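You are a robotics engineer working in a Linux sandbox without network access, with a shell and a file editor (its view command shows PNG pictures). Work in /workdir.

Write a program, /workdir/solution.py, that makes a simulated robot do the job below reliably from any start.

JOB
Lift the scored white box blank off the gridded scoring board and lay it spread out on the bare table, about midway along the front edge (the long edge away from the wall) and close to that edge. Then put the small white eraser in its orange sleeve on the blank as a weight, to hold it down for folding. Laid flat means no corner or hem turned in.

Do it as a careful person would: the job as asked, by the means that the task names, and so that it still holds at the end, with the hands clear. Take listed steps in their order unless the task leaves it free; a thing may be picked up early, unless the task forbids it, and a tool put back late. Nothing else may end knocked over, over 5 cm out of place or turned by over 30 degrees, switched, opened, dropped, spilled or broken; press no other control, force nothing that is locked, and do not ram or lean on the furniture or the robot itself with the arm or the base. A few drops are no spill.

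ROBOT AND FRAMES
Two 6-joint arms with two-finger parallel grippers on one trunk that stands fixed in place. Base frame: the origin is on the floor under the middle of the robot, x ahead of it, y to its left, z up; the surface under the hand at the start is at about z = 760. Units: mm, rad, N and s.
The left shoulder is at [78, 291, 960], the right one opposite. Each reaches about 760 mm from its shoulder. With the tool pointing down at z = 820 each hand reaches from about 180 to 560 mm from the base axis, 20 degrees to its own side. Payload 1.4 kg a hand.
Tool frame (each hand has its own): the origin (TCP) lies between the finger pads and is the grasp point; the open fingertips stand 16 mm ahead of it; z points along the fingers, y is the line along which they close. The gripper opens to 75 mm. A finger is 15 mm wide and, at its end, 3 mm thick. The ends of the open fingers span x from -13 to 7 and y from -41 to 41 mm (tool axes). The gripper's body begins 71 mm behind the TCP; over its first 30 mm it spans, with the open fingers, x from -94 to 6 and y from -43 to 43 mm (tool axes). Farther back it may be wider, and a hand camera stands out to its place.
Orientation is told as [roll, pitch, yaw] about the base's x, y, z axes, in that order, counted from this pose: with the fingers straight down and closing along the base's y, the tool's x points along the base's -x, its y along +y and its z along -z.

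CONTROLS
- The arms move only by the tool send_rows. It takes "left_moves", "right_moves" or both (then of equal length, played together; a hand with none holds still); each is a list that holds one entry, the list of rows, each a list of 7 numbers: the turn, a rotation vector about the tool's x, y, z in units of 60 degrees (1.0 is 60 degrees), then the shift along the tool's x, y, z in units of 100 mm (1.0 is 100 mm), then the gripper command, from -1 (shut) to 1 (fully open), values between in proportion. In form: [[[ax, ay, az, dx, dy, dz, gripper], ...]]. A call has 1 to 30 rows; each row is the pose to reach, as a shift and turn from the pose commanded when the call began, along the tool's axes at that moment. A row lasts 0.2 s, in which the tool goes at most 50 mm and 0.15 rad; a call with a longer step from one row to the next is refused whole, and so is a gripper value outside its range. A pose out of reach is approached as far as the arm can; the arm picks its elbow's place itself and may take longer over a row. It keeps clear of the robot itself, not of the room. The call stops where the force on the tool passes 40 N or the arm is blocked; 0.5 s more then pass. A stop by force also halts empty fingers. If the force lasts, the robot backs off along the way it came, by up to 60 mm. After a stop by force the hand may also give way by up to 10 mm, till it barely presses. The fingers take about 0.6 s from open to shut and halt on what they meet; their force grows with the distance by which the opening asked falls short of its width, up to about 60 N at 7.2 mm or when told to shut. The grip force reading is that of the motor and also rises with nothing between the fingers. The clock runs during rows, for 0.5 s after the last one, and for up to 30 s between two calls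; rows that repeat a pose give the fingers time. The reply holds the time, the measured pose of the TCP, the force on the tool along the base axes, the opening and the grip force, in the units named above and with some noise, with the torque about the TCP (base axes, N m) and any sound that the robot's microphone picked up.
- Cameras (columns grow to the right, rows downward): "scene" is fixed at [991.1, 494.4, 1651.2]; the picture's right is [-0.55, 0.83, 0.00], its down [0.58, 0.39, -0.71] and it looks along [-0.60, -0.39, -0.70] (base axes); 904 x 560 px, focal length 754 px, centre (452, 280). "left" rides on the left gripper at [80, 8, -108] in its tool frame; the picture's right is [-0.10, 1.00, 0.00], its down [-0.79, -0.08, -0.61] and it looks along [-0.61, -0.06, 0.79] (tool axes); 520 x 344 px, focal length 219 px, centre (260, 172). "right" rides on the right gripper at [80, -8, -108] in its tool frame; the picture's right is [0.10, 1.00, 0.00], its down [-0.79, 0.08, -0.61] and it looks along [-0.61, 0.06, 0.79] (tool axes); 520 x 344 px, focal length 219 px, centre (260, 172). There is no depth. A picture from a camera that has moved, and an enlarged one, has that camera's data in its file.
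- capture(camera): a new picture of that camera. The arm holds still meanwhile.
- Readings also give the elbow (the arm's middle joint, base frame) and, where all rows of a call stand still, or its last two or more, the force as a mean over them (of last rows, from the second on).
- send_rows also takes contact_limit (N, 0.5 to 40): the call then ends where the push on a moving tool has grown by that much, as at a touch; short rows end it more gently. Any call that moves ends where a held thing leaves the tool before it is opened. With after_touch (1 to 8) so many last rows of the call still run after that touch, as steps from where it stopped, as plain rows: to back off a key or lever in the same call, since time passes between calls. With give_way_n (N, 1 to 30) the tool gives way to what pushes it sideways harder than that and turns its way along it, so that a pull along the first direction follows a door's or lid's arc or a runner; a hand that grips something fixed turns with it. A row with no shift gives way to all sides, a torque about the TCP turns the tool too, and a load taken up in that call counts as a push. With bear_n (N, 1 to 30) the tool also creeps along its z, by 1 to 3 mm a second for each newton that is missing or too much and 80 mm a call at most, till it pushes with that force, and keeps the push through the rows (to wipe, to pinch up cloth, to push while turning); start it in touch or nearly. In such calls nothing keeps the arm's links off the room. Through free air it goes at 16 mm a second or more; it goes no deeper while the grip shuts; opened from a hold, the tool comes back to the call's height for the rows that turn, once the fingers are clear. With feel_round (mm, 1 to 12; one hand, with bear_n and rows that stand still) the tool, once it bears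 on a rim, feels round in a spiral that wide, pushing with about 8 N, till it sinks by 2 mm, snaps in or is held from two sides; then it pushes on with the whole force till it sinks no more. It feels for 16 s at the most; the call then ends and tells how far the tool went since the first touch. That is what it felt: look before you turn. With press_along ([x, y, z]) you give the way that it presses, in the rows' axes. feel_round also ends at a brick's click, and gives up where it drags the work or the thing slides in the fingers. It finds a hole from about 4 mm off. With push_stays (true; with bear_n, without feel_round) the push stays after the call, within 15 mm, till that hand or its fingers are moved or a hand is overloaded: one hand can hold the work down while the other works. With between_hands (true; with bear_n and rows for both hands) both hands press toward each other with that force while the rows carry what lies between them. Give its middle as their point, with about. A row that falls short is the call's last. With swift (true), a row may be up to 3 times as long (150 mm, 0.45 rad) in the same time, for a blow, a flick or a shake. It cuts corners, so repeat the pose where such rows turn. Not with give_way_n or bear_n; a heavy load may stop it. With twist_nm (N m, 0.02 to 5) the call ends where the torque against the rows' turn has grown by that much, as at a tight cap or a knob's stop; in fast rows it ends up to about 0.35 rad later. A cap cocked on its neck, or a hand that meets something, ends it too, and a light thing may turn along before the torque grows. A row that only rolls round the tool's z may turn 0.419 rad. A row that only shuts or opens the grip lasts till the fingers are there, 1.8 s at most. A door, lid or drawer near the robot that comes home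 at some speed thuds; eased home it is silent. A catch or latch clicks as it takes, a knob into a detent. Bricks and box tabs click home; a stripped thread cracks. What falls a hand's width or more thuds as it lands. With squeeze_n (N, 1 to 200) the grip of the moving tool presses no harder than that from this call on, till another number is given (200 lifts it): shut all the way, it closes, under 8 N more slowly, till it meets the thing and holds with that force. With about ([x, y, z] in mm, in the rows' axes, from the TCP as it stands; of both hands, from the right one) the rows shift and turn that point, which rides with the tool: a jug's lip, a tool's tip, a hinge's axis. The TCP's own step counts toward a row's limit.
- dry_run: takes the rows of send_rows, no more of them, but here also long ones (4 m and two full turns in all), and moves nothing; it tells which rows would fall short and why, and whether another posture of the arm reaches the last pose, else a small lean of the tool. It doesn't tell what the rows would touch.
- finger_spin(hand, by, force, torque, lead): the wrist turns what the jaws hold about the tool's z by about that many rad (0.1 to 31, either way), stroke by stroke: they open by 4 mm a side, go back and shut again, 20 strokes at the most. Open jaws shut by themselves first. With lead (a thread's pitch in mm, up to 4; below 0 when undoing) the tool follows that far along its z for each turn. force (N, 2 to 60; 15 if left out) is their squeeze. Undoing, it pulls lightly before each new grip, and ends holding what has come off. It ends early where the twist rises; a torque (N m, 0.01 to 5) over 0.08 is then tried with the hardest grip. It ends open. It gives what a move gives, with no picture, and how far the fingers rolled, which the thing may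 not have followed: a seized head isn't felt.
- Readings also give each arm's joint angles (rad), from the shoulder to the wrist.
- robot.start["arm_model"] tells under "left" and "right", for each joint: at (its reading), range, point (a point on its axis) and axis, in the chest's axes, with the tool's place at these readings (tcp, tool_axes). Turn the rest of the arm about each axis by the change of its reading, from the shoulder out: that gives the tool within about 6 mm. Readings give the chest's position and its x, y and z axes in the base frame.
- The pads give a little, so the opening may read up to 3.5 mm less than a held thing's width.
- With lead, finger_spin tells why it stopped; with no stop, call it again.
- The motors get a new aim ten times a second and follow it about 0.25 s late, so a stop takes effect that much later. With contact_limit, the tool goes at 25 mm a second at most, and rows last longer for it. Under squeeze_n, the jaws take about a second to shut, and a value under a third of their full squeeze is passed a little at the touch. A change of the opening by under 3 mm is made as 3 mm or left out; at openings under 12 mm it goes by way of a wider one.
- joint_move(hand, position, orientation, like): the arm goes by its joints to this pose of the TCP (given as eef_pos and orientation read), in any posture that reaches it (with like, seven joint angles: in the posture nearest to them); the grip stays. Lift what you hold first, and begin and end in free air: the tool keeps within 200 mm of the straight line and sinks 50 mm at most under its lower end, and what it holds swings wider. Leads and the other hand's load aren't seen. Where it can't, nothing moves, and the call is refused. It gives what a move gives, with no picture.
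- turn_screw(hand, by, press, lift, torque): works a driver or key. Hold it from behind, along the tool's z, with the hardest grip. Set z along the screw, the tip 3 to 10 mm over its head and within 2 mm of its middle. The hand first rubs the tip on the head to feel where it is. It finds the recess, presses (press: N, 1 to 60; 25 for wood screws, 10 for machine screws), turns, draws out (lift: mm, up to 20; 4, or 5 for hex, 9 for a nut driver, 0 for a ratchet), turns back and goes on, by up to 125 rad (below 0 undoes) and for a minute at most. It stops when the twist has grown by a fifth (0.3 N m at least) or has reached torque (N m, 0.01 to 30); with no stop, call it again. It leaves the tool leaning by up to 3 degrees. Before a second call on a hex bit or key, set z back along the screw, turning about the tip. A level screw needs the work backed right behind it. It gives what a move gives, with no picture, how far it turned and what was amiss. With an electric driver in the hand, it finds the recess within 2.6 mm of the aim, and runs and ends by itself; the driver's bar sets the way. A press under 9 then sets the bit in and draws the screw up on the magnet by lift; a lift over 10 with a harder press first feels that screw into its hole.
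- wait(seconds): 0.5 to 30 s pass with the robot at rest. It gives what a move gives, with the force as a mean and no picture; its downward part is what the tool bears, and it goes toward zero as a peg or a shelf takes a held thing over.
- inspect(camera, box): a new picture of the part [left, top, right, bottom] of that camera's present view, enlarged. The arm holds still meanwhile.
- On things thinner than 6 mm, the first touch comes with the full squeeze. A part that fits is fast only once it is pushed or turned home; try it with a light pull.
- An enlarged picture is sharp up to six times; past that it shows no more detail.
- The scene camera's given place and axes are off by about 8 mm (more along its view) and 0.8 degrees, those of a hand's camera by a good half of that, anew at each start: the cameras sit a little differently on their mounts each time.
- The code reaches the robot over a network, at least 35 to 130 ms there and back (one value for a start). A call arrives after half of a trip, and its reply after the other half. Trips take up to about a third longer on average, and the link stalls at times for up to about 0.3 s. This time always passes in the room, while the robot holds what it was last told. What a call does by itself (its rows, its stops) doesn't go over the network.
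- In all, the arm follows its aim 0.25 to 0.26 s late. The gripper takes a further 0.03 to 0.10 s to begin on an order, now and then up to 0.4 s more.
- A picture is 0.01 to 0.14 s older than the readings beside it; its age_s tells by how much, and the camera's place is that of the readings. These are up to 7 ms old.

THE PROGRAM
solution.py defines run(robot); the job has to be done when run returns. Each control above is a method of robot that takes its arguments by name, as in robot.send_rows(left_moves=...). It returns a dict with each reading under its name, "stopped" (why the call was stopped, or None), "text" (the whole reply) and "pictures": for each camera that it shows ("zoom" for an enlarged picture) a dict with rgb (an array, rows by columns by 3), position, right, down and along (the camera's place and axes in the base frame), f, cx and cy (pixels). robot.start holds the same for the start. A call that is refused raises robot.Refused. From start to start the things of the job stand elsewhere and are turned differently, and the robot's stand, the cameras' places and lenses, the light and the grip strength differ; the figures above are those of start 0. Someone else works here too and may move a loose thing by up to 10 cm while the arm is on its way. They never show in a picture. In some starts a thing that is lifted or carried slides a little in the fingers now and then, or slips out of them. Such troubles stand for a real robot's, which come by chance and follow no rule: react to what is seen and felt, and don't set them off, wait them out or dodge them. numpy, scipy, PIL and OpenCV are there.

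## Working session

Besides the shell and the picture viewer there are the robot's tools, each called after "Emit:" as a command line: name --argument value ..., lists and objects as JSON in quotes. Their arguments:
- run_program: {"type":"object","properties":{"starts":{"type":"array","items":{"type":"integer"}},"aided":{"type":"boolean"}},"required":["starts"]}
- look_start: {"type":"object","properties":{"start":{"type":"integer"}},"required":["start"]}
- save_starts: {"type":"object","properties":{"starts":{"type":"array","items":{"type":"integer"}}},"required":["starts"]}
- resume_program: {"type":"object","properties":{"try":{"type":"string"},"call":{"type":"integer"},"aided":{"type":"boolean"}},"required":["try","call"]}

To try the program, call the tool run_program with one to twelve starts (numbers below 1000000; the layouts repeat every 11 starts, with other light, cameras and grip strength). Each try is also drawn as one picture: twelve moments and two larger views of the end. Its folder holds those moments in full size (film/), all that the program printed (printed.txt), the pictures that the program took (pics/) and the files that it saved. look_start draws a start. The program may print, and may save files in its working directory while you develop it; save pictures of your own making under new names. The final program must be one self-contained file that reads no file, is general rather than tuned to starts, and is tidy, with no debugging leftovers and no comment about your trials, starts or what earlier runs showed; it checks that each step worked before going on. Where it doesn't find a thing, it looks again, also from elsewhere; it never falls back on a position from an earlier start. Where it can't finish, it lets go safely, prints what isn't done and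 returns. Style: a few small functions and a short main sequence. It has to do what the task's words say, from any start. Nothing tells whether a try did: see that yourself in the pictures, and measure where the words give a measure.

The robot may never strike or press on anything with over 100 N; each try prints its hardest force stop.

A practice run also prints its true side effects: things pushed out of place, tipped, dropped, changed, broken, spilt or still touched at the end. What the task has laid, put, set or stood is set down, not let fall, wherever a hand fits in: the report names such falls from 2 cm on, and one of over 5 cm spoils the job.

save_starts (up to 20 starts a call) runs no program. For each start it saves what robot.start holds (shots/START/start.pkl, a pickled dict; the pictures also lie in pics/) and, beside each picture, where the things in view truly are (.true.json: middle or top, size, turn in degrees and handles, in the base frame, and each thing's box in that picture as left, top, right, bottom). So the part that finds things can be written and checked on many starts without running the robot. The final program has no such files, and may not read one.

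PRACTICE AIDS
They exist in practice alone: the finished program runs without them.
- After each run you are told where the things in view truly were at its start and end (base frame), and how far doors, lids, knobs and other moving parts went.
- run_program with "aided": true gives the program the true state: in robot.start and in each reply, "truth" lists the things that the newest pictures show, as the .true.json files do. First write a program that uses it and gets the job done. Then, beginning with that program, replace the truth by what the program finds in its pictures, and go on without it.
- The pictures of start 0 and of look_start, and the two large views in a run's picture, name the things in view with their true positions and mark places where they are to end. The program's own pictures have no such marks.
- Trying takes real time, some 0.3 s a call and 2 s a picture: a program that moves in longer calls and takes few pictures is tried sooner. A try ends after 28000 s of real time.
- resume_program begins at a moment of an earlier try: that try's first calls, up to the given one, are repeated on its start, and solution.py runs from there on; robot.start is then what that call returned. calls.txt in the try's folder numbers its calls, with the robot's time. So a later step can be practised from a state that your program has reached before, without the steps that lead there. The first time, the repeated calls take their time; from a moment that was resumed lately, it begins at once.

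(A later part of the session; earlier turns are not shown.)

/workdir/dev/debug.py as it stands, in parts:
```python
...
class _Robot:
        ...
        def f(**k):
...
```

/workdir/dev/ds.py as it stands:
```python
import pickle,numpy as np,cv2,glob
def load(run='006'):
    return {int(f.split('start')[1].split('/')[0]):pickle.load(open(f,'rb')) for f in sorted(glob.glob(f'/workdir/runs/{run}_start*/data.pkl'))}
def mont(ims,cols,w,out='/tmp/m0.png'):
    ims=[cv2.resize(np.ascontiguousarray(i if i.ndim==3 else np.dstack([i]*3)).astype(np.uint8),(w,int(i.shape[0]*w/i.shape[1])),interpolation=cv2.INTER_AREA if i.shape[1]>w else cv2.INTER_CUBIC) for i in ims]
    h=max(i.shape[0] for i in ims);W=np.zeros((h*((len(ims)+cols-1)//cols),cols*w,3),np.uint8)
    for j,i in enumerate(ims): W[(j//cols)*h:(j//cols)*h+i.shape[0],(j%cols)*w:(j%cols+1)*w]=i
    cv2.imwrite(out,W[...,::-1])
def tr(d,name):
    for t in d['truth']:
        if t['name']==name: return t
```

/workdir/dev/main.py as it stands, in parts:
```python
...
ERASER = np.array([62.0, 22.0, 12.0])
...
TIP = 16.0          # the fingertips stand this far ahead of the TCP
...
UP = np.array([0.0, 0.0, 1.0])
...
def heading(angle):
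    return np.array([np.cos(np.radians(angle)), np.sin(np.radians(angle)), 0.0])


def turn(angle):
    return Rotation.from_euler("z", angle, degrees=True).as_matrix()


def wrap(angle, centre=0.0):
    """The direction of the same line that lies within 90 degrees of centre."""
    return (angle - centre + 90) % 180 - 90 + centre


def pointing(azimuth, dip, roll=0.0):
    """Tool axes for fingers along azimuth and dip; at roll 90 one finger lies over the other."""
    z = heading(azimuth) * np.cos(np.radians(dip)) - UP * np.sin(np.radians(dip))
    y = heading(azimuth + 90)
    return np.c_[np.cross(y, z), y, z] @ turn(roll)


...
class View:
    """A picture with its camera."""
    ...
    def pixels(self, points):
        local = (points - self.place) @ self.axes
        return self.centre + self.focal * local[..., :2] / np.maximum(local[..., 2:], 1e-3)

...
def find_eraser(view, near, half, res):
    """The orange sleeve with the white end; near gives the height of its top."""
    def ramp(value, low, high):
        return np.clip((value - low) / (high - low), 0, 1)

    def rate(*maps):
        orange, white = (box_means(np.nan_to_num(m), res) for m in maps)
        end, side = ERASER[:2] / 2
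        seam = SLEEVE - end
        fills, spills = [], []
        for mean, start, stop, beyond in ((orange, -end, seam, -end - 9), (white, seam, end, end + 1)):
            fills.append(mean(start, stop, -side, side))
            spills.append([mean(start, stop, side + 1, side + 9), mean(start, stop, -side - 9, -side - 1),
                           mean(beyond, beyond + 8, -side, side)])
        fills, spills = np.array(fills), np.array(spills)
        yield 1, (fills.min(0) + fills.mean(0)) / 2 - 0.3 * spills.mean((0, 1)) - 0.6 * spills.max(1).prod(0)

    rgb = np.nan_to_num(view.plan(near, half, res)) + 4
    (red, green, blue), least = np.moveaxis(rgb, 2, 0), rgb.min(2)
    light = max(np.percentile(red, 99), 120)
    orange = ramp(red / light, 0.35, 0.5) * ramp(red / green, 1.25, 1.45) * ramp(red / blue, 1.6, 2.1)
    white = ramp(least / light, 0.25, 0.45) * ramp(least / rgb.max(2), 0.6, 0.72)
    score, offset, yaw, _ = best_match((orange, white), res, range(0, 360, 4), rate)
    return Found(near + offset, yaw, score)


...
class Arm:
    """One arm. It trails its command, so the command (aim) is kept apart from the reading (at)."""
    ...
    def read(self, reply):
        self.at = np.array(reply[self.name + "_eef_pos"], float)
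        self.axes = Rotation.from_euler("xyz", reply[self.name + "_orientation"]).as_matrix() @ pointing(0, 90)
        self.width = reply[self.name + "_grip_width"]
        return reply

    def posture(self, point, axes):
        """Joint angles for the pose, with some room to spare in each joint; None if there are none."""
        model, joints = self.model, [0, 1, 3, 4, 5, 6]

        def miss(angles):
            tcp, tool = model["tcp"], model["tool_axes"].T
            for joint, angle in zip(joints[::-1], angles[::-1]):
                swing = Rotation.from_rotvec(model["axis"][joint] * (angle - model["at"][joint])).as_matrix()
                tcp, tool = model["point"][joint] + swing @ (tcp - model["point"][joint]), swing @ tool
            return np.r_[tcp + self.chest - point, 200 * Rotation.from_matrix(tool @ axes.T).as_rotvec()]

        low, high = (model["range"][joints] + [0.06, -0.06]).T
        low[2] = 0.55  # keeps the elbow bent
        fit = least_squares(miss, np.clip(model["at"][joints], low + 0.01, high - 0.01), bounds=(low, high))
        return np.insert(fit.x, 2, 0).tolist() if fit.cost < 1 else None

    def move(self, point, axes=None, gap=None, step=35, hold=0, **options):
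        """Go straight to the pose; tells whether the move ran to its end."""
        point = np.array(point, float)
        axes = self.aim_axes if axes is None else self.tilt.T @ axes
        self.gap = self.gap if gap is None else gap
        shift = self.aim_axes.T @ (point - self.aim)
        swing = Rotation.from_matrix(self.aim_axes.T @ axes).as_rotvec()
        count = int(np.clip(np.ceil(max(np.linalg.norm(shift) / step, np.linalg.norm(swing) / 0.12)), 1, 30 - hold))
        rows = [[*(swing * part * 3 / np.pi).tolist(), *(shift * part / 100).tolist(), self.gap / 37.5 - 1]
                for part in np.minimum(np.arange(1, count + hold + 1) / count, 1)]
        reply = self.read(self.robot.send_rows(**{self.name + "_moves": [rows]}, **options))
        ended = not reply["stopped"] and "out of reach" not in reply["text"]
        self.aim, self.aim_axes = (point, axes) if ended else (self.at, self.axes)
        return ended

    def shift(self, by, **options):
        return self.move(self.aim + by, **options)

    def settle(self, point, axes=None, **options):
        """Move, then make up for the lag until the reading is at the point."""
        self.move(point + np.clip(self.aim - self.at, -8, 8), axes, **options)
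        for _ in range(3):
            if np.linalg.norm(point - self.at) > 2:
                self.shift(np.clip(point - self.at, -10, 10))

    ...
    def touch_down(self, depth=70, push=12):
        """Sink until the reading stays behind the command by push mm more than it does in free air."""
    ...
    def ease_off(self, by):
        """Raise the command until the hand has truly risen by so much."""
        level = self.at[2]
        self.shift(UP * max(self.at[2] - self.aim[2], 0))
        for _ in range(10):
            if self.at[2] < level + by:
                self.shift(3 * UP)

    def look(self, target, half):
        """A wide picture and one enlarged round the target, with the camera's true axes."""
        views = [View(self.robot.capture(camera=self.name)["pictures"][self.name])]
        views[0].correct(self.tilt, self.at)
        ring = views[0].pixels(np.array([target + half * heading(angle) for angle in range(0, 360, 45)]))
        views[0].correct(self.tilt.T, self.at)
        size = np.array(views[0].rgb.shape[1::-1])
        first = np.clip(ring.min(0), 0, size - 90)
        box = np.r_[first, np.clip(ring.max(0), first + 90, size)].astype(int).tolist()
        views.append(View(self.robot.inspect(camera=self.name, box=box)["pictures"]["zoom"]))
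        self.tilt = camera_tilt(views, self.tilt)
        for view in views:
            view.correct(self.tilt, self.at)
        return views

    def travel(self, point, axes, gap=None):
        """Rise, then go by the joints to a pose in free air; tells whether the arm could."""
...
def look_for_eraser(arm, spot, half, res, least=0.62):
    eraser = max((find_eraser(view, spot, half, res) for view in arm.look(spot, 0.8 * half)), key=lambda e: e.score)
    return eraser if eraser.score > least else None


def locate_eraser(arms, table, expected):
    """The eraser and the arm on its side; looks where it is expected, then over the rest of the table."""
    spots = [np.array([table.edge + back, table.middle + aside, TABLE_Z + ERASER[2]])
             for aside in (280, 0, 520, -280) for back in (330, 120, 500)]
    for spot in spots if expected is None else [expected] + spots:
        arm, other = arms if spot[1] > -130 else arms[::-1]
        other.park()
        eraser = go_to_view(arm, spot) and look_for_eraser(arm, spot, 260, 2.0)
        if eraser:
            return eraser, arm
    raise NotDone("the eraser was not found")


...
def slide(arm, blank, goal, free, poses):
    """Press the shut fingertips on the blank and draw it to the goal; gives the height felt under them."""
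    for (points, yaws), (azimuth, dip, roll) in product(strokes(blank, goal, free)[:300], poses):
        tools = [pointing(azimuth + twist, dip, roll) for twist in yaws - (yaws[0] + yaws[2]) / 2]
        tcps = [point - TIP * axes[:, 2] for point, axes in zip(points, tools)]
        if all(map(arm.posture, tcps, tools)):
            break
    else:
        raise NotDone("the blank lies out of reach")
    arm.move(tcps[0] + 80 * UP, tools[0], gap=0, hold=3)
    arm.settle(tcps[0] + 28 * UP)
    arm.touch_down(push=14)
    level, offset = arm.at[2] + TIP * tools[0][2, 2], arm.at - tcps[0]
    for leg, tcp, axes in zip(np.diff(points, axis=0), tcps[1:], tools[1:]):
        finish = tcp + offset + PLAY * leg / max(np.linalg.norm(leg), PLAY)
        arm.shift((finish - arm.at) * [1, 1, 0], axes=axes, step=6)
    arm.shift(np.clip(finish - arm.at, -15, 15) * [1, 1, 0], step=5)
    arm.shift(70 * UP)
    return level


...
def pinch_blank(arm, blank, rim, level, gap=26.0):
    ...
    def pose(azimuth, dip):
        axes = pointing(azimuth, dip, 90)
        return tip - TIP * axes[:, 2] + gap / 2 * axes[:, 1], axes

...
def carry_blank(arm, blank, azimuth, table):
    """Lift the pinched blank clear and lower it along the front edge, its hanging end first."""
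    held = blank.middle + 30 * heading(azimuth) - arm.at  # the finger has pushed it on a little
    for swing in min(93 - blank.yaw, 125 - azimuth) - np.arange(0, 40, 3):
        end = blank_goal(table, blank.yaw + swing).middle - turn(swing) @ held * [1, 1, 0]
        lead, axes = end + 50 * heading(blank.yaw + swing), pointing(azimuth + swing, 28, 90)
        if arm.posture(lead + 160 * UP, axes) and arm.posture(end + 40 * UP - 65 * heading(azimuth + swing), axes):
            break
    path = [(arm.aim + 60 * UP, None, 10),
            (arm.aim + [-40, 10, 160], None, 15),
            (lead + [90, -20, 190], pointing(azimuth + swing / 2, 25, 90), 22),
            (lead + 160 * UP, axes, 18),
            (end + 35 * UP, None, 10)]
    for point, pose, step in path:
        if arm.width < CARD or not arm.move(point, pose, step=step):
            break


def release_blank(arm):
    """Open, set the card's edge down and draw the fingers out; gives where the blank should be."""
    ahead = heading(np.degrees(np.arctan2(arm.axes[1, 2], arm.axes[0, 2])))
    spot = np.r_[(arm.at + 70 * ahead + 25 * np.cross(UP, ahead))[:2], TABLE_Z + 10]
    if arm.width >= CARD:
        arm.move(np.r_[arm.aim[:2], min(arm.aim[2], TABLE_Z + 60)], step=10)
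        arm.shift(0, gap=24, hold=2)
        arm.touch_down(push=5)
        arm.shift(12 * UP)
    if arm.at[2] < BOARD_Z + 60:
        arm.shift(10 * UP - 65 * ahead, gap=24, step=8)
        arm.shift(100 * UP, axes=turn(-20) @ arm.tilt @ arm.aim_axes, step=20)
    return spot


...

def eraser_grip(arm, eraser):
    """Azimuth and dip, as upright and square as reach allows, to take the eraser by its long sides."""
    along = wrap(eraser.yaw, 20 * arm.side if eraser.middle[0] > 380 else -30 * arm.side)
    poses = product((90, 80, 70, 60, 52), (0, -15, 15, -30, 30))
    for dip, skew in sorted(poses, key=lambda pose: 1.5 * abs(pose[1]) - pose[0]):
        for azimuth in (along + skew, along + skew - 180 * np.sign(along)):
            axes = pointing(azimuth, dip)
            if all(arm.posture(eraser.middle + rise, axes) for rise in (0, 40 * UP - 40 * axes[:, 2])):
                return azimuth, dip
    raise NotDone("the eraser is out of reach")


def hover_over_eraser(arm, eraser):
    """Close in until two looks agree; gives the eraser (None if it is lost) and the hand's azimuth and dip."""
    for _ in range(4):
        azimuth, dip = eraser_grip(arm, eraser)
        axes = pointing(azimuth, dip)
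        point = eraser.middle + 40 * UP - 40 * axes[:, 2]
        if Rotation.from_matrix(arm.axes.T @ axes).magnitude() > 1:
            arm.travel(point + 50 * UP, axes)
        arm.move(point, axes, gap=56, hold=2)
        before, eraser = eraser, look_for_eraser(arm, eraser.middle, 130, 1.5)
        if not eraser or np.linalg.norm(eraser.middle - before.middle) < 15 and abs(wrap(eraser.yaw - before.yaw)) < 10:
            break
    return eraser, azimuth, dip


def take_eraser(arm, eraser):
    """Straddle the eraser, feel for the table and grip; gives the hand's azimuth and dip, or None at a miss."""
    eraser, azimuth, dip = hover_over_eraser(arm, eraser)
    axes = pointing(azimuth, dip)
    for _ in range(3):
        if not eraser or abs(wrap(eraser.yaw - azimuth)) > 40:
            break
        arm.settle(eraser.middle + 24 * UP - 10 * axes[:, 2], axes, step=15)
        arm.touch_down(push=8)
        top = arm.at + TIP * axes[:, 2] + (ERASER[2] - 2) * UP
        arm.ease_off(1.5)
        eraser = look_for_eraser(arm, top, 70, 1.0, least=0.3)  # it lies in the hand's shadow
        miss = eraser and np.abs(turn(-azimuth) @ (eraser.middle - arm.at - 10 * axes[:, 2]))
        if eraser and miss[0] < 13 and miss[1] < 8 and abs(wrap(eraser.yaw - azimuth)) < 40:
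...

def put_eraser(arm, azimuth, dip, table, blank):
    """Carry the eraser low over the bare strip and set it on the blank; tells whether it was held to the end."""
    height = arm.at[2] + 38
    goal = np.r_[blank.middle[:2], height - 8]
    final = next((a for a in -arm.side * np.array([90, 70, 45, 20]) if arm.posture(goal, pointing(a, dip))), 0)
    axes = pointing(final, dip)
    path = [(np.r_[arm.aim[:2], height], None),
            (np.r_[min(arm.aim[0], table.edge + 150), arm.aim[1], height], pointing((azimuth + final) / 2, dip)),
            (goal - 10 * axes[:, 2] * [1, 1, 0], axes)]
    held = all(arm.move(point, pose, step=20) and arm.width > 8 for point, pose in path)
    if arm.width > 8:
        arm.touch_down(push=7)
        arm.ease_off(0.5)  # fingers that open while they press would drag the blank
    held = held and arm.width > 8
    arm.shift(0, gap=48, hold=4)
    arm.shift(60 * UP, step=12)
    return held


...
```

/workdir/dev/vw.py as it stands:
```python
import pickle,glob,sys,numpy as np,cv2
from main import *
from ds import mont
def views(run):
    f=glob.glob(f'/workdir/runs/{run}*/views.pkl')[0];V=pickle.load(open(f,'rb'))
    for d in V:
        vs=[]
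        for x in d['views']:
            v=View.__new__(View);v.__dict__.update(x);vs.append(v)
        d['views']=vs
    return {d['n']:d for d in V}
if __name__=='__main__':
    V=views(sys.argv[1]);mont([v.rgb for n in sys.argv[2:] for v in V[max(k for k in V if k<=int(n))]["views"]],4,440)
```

Emit:
resume_program --try "013_start40" --call 114

```text
start 40: the program ran to its end; ended at 145 s after 26 calls; force stops 0; side effects: none; picture: runs/014_start40/film.png
truly, at the start (base frame, mm): white box blank middle [670.0, 32.0, 779.0], its own corners [[550.0, 64.0, 779.0], [580.0, -52.0, 779.0], [789.0, 0.0, 779.0], [760.0, 117.0, 779.0]], 100% lying open; table front strip top [305.0, 0.0, 760.0], turned -90.0 degrees; eraser middle [630.0, 246.0, 766.0], turned -32.0 degrees; swing-out ruler middle [519.0, -162.0, 773.0], turned to 0.0 degrees (shut 88.0, open 0.0); orange box blank middle [565.0, 385.0, 760.0], its own corners [[460.0, 451.0, 761.0], [454.0, 330.0, 761.0], [670.0, 319.0, 761.0], [676.0, 439.0, 761.0]], 100% lying open; clear guide rail middle [667.0, 148.0, 813.0], turned to 91.0 degrees (shut 0.0, open 92.0); grid sheet middle [598.0, 1.0, 760.0], its own corners [[458.0, 217.0, 760.0], [458.0, -215.0, 760.0], [738.0, -215.0, 760.0], [738.0, 217.0, 760.0]], 100% lying open; scored card base middle [560.0, 545.0, 760.0], its own corners [[450.0, 611.0, 761.0], [455.0, 471.0, 761.0], [670.0, 479.0, 761.0], [666.0, 618.0, 761.0]], 100% lying open; scoring board middle [666.0, 33.0, 774.0], turned -90.0 degrees
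truly, at the end (base frame, mm): white box blank middle [283.0, -36.0, 760.0], its own corners [[220.0, -142.0, 760.0], [340.0, -146.0, 760.0], [347.0, 70.0, 760.0], [226.0, 74.0, 760.0]], 100% lying open; table front strip top [305.0, 0.0, 760.0], turned -90.0 degrees; eraser middle [567.0, 255.0, 766.0], turned -58.0 degrees; orange box blank middle [565.0, 385.0, 760.0], its own corners [[460.0, 451.0, 761.0], [454.0, 330.0, 761.0], [670.0, 319.0, 761.0], [676.0, 439.0, 761.0]], 100% lying open; pulpboard coaster middle [485.0, -440.0, 761.0], turned -88.0 degrees; clear guide rail middle [667.0, 148.0, 813.0], turned to 91.0 degrees (shut 0.0, open 92.0); note card middle [482.0, -585.0, 760.0], its own corners [[447.0, -520.0, 760.0], [440.0, -647.0, 760.0], [517.0, -651.0, 760.0], [523.0, -524.0, 760.0]], 100% lying open; scored card base middle [560.0, 545.0, 760.0], its own corners [[450.0, 611.0, 761.0], [455.0, 471.0, 761.0], [670.0, 479.0, 761.0], [666.0, 618.0, 761.0]], 100% lying open; rubber stamp middle [572.0, -455.0, 773.0], turned -81.0 degrees; rubber stamp middle [557.0, -538.0, 773.0], turned -111.0 degrees; glue stick cap middle [740.0, 470.0, 839.0], turned -70.0 degrees; swing-out ruler middle [519.0, -162.0, 773.0], turned to -0.0 degrees (shut 88.0, open 0.0); paper offcut middle [605.0, -321.0, 760.0], its own corners [[541.0, -316.0, 760.0], [579.0, -380.0, 760.0], [669.0, -326.0, 760.0], [631.0, -262.0, 760.0]], 100% lying open; glue stick middle [740.0, 470.0, 801.0], turned -70.0 degrees; folded scrap paper middle [613.0, -312.0, 763.0], its own corners [[554.0, -289.0, 760.0], [606.0, -375.0, 760.0], [606.0, -374.0, 761.0], [555.0, -289.0, 761.0]], 51% lying open; folded paper slip middle [617.0, -301.0, 769.0], its own corners [[574.0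, -282.0, 762.0], [609.0, -348.0, 762.0], [611.0, -347.0, 763.0], [576.0, -281.0, 763.0]], 52% lying open
truly, parts that move: swing-out ruler turns from 88 (shut) to 0 (open) degrees: 0 at the start, 0 to 0 on the way, -0 at the end; clear guide rail turns from 0 (shut) to 92 (open) degrees: 91 at the start, 91 to 91 on the way, 91 at the end; scoring slider slides from 0 (shut) to 305 (open) mm: 0 at the start, 0 to 0 on the way, 0 at the end; orange ink pad lid turns from 0 (shut) to 150 (open) degrees: -0 at the start, -0 to -0 on the way, -0 at the end; punch lever turns from 0 (shut) to 8 (open) degrees: -0 at the start, -0 to -0 on the way, -0 at the end
```

```bash
cd /workdir/dev; python - <<'EOF'
import pickle
from main import *
o=pickle.load(open('/workdir/runs/014_start40/osc.pkl','rb'))
for t,p,e,j in o:
    v=View(p);f=find_eraser(v,np.array([580,260,772.]),140,2.0)
    print(t,p.get('age_s'),np.round(p['position'],1),f.middle[:2].round(),round(float(f.score),2),j)
EOF
```

```text
None 0.092 [ 335.9  357.3 1046.2] [640. 270.] 0.51 None
None 0.092 [ 334.4  357.4 1045.6] [642. 270.] 0.49 None
None 0.081 [ 334.4  357.3 1045.2] [645. 269.] 0.47 None
None 0.081 [ 334.8  357.2 1045.4] [643. 270.] 0.47 None
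None 0.081 [ 334.8  357.2 1045.6] [639. 271.] 0.46 None
None 0.08 [ 333.8  357.1 1045.9] [628. 272.] 0.44 None
None 0.08 [ 333.1  357.1 1046.2] [621. 272.] 0.42 None
None 0.08 [ 332.8  357.1 1046.2] [610. 274.] 0.42 None
None 0.089 [ 332.7  357.1 1046.3] [607. 256.] 0.48 None
None 0.099 [ 334.2  357.3 1047.7] [541. 268.] 0.63 None
None 0.099 [ 334.3  357.3 1047.7] [541. 268.] 0.64 None
None 0.095 [ 334.3  357.4 1047.8] [541. 268.] 0.63 None
None 0.081 [ 334.4  357.4 1047.8] [541. 268.] 0.64 None
None 0.091 [ 334.4  357.4 1047.8] [541. 268.] 0.65 None
None 0.077 [ 334.5  357.5 1047.9] [541. 268.] 0.64 None
None 0.097 [ 334.6  357.5 1047.9] [541. 268.] 0.62 None
```

```bash
cd /workdir/dev
cat > t_er.py <<'EOF'
import glob,sys,inspect
from multiprocessing import Pool
from vw import *
import main
src=inspect.getsource(main.find_eraser)
OLD="orange = ramp(red / light, 0.35, 0.5) * ramp(red / green, 1.25, 1.45) * ramp(red / blue, 1.6, 2.1)"
VAR={'old':OLD,
'a':"orange = ramp(red / light, 0.35, 0.5) * ramp(red / green, 1.2, 1.38) * ramp(red / blue, 1.3, 1.6)",
'b':"orange = ramp(red / light, 0.4, 0.6) * ramp(red / green, 1.15, 1.35) * ramp(red / blue, 1.25, 1.5)",
'c':"orange = ramp(red / light, 0.35, 0.5) * ramp(red / green, 1.12, 1.3) * ramp(red / blue, 1.2, 1.45)*ramp((red-green)/np.maximum(red-blue,1),0.4,0.52)"}
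F={}
for k,l in VAR.items():
    g=dict(main.__dict__);assert OLD in src;exec(src.replace(OLD,l),g);F[k]=g['find_eraser']
J=[]
for d in sorted(glob.glob('/workdir/runs/0[01][139]_*')):
    r=d.split('/')[-1]
    try:V=views(r)
    except Exception:continue
    for n,x in V.items():
        e=x['truth'].get('eraser')
        if x['hand']!='left' or n<10 or not e: continue
        if r=='011_start39' and n>85 or r=='013_start40' and n in(105,114,118,124,130,136,140,146): continue
        J.append((r,n,x,np.array(e['centre'])))
def job(j):
    r,n,x,c=j;z=x['at'][2];kind='far' if z>930 else 'mid' if z>810 else 'near';half,res=dict(far=(260,2.),mid=(130,1.5),near=(70,1.))[kind]
    o={}
    for k,f in F.items():
        e=max((f(v,x['target'],half,res) for v in x['views']),key=lambda e:e.score)
        fp=-1
        if kind!='near':
          for v in x['views']:
            w=View.__new__(View);w.__dict__.update(v.__dict__);w.rgb=v.rgb.copy()
            q=v.pixels(np.array([e.middle+turn(e.yaw)@[a,b,h] for a in(-38,38) for b in(-17,17) for h in(0,-12)]))
            cv2.fillConvexPoly(w.rgb,cv2.convexHull(q.astype(np.int32)),(55,25,12));fp=max(fp,f(w,x['target'],half,res).score)
        o[k]=(e.score,np.linalg.norm((e.middle-c)[:2]),fp)
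    return kind,r,n,o
if __name__=='__main__':
    R=Pool().map(job,J)
    for kind in('far','mid','near'):
        for k in F:
            a=np.array([o[k] for kd,r,n,o in R if kd==kind])
            print(kind,k,len(a),'tp',np.sort(a[:,0])[:6].round(2),'med %.2f'%np.median(a[:,0]),'err %.0f'%a[:,1].max(),'fp',np.sort(a[:,2])[-4:].round(2))
EOF
time python t_er.py
```

```text
far old 25 tp [0.5  0.5  0.63 0.65 0.71 0.75] med 0.88 err 16 fp [0.25 0.25 0.35 0.4 ]
far a 25 tp [0.7  0.71 0.73 0.79 0.79 0.87] med 0.91 err 16 fp [0.25 0.25 0.57 0.61]
far b 25 tp [0.77 0.79 0.79 0.81 0.82 0.87] med 0.91 err 16 fp [0.25 0.28 0.61 0.64]
far c 25 tp [0.74 0.77 0.78 0.81 0.81 0.87] med 0.92 err 16 fp [0.25 0.37 0.62 0.66]
mid old 25 tp [0.8  0.81 0.83 0.84 0.85 0.85] med 0.89 err 14 fp [0.24 0.24 0.24 0.55]
mid a 25 tp [0.82 0.82 0.85 0.86 0.86 0.87] med 0.91 err 14 fp [0.24 0.24 0.24 0.55]
mid b 25 tp [0.82 0.83 0.85 0.86 0.86 0.87] med 0.92 err 14 fp [0.24 0.24 0.24 0.56]
mid c 25 tp [0.83 0.83 0.85 0.87 0.87 0.87] med 0.92 err 14 fp [0.24 0.24 0.24 0.57]
near old 25 tp [0.56 0.61 0.66 0.69 0.69 0.75] med 0.85 err 12 fp [-1. -1. -1. -1.]
near a 25 tp [0.56 0.61 0.8  0.82 0.82 0.83] med 0.87 err 12 fp [-1. -1. -1. -1.]
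near b 25 tp [0.52 0.57 0.67 0.77 0.8  0.82] med 0.88 err 12 fp [-1. -1. -1. -1.]
near c 25 tp [0.56 0.61 0.81 0.83 0.83 0.84] med 0.90 err 12 fp [-1. -1. -1. -1.]
real	4m12.342s
user	7m25.013s
sys	0m0.859s
```

```bash
cd /workdir/dev; cat > t_er2.py <<'EOF'
from t_er import *
f=F['a']
def job2(j):
    r,n,x,c=j;z=x['at'][2]
    if z<810: return
    half,res=(260,2.) if z>930 else (130,1.5)
    e=max((f(v,x['target'],half,res) for v in x['views']),key=lambda e:e.score)
    for v in x['views']:
        w=View.__new__(View);w.__dict__.update(v.__dict__);w.rgb=v.rgb.copy()
        q=v.pixels(np.array([e.middle+turn(e.yaw)@[a,b,h] for a in(-38,38) for b in(-17,17) for h in(0,-12)]))
        cv2.fillConvexPoly(w.rgb,cv2.convexHull(q.astype(np.int32)),(55,25,12));p=f(w,x['target'],half,res)
        if p.score>0.4:
            print(r,n,round(float(p.score),2),p.middle.round(),c,flush=True);cv2.circle(w.rgb,tuple(v.pixels(p.middle).astype(int).tolist()),14,(0,255,0),1);return w.rgb
if __name__=='__main__':
    R=[r for r in Pool().map(job2,J) if r is not None];mont(R,4,440)
EOF
python t_er2.py
```

```text
011_start35 110 0.55 [372. 245. 772.] [286. 288. 766.]
013_start40 149 0.57 [905.  27. 772.] [567. 255. 766.]
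013_start40 127 0.61 [907.  25. 772.] [567. 255. 766.]
```

View /tmp/m0.png

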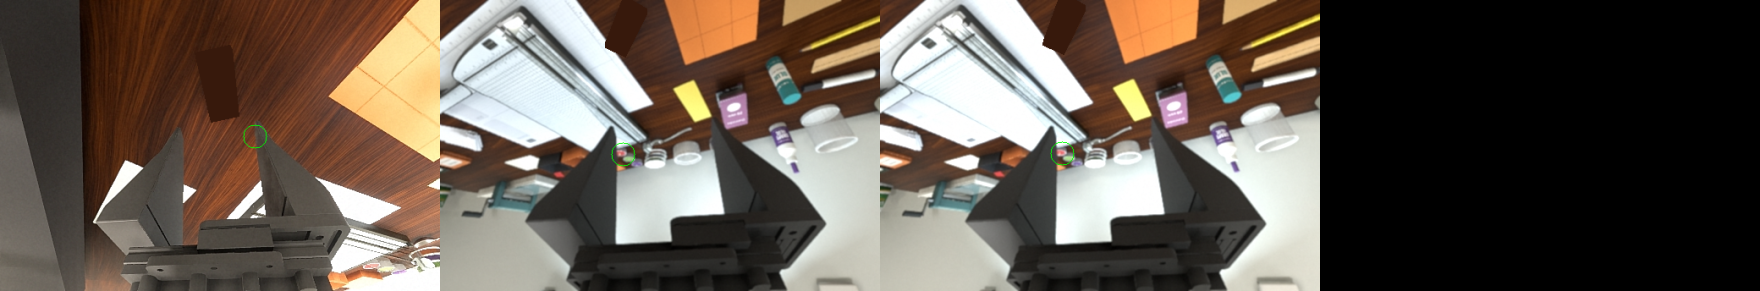

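```bash
cd /workdir/dev; cp main.py main_v3.py; python - <<'EOF'
s=open('main.py').read()
def rep(a,b):
    global s
    assert s.count(a)==1,(s.count(a),a)
    s=s.replace(a,b)
rep("ramp(red / green, 1.25, 1.45) * ramp(red / blue, 1.6, 2.1)","ramp(red / green, 1.2, 1.38) * ramp(red / blue, 1.3, 1.6)")
rep("axes = self.aim_axes if axes is None else self.tilt.T @ axes","axes = self.aim_axes if axes is None else axes")
rep('''    def posture(self''','''    def pointing(self, azimuth, dip, roll):
        """The axes to command so that the fingers truly point this way, as far as the last look tells."""
        return self.tilt.T @ pointing(azimuth, dip, roll)

    def posture(self''')
rep('''    def look(self, target, half):
        """A wide picture and one enlarged round the target, with the camera's true axes."""
''','''    def rest(self):
        """Wait until the arm has stopped swinging."""
        for _ in range(5):
            before = self.at
            self.read(self.robot.wait(seconds=0.8))
            if np.linalg.norm(self.at - before) < 0.6:
                break

    def look(self, target, half):
        """A wide picture and one enlarged round the target, with the camera's true axes."""
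        self.rest()
''')
rep("tools = [pointing(azimuth + twist, dip, roll)","tools = [arm.pointing(azimuth + twist, dip, roll)")
rep("        axes = pointing(azimuth, dip, 90)\n        return tip","        axes = arm.pointing(azimuth, dip, 90)\n        return tip")
rep("heading(blank.yaw + swing), pointing(azimuth + swing, 28, 90)","heading(blank.yaw + swing), arm.pointing(azimuth + swing, 28, 90)")
rep("(lead + [90, -20, 190], pointing(","(lead + [90, -20, 190], arm.pointing(")
rep("turn(-20) @ arm.tilt @ arm.aim_axes","turn(-20) @ arm.aim_axes")
rep('''        if eraser:
            return eraser, arm
''','''        if eraser and eraser_grip(arm, eraser):
            return eraser, arm
''')
a=s.index('def eraser_grip');b=s.index('def put_eraser')
s=s[:a]+'''def eraser_grip(arm, eraser):
    """Azimuth and dip, as upright and square as reach allows, to take the eraser by its long sides; or None."""
    along = wrap(eraser.yaw, 20 * arm.side if eraser.middle[0] > 380 else -30 * arm.side)
    poses = product((90, 80, 70, 60, 52), (0, -15, 15, -30, 30))
    for dip, skew in sorted(poses, key=lambda pose: 1.5 * abs(pose[1]) - pose[0]):
        for azimuth in (along + skew, along + skew - 180 * np.sign(along)):
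            axes = pointing(azimuth, dip)
            if all(arm.posture(eraser.middle + rise, axes) for rise in (0, 40 * UP - 40 * axes[:, 2])):
                return azimuth, dip
    return None


def hover_over_eraser(arm, eraser):
    """Close in until two looks agree; gives the eraser and the hand's azimuth and dip, or None."""
    for _ in range(4):
        grip = eraser and eraser_grip(arm, eraser)
        if not grip:
            break
        axes = pointing(*grip)
        point = eraser.middle + 40 * UP - 40 * axes[:, 2]
        if Rotation.from_matrix(arm.axes.T @ axes).magnitude() > 0.7:
            arm.travel(point + 50 * UP, axes)
        arm.move(point, axes, gap=56, step=25)
        before, eraser = eraser, look_for_eraser(arm, eraser.middle, 130, 1.5)
        if eraser and np.linalg.norm(eraser.middle - before.middle) < 15 and abs(wrap(eraser.yaw - before.yaw)) < 10:
            return eraser, grip
    return None, None


def take_eraser(arm, eraser):
    """Straddle the eraser, feel for the table and grip; gives the hand's azimuth and dip, or None at a miss."""
    eraser, grip = hover_over_eraser(arm, eraser)
    for _ in range(3):
        if not eraser or abs(wrap(eraser.yaw - grip[0])) > 40:
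            break
        ahead = pointing(*grip)[:, 2]
        arm.settle(eraser.middle + 24 * UP - 10 * ahead, step=15)
        arm.touch_down(push=8)
        top = arm.at + TIP * ahead + (ERASER[2] - 2) * UP
        arm.ease_off(2.5)
        eraser = look_for_eraser(arm, top, 70, 1.0, least=0.35)  # it lies in the hand's shadow
        miss = eraser and np.abs(turn(-grip[0]) @ (eraser.middle - arm.at - 10 * ahead))
        if eraser and miss[0] < 13 and miss[1] < 8 and abs(wrap(eraser.yaw - grip[0])) < 40:
            arm.shift(0, gap=0, hold=5, squeeze_n=30)
            if 8 < arm.width < 32:
                return grip
            arm.shift(0, gap=56, hold=4)
            eraser = None
        arm.shift(40 * UP)
    return None


'''+s[b:]
rep("arm.ease_off(0.5)  #","arm.ease_off(3.5)  #")
rep("arm.shift(0, gap=48, hold=4)","arm.shift(0, gap=40, hold=4)")
open('main.py','w').write(s)
EOF
cat main.py debug.py > ../solution.py; python -c "import ast;ast.parse(open('../solution.py').read())"
```

```text
(no output)
```

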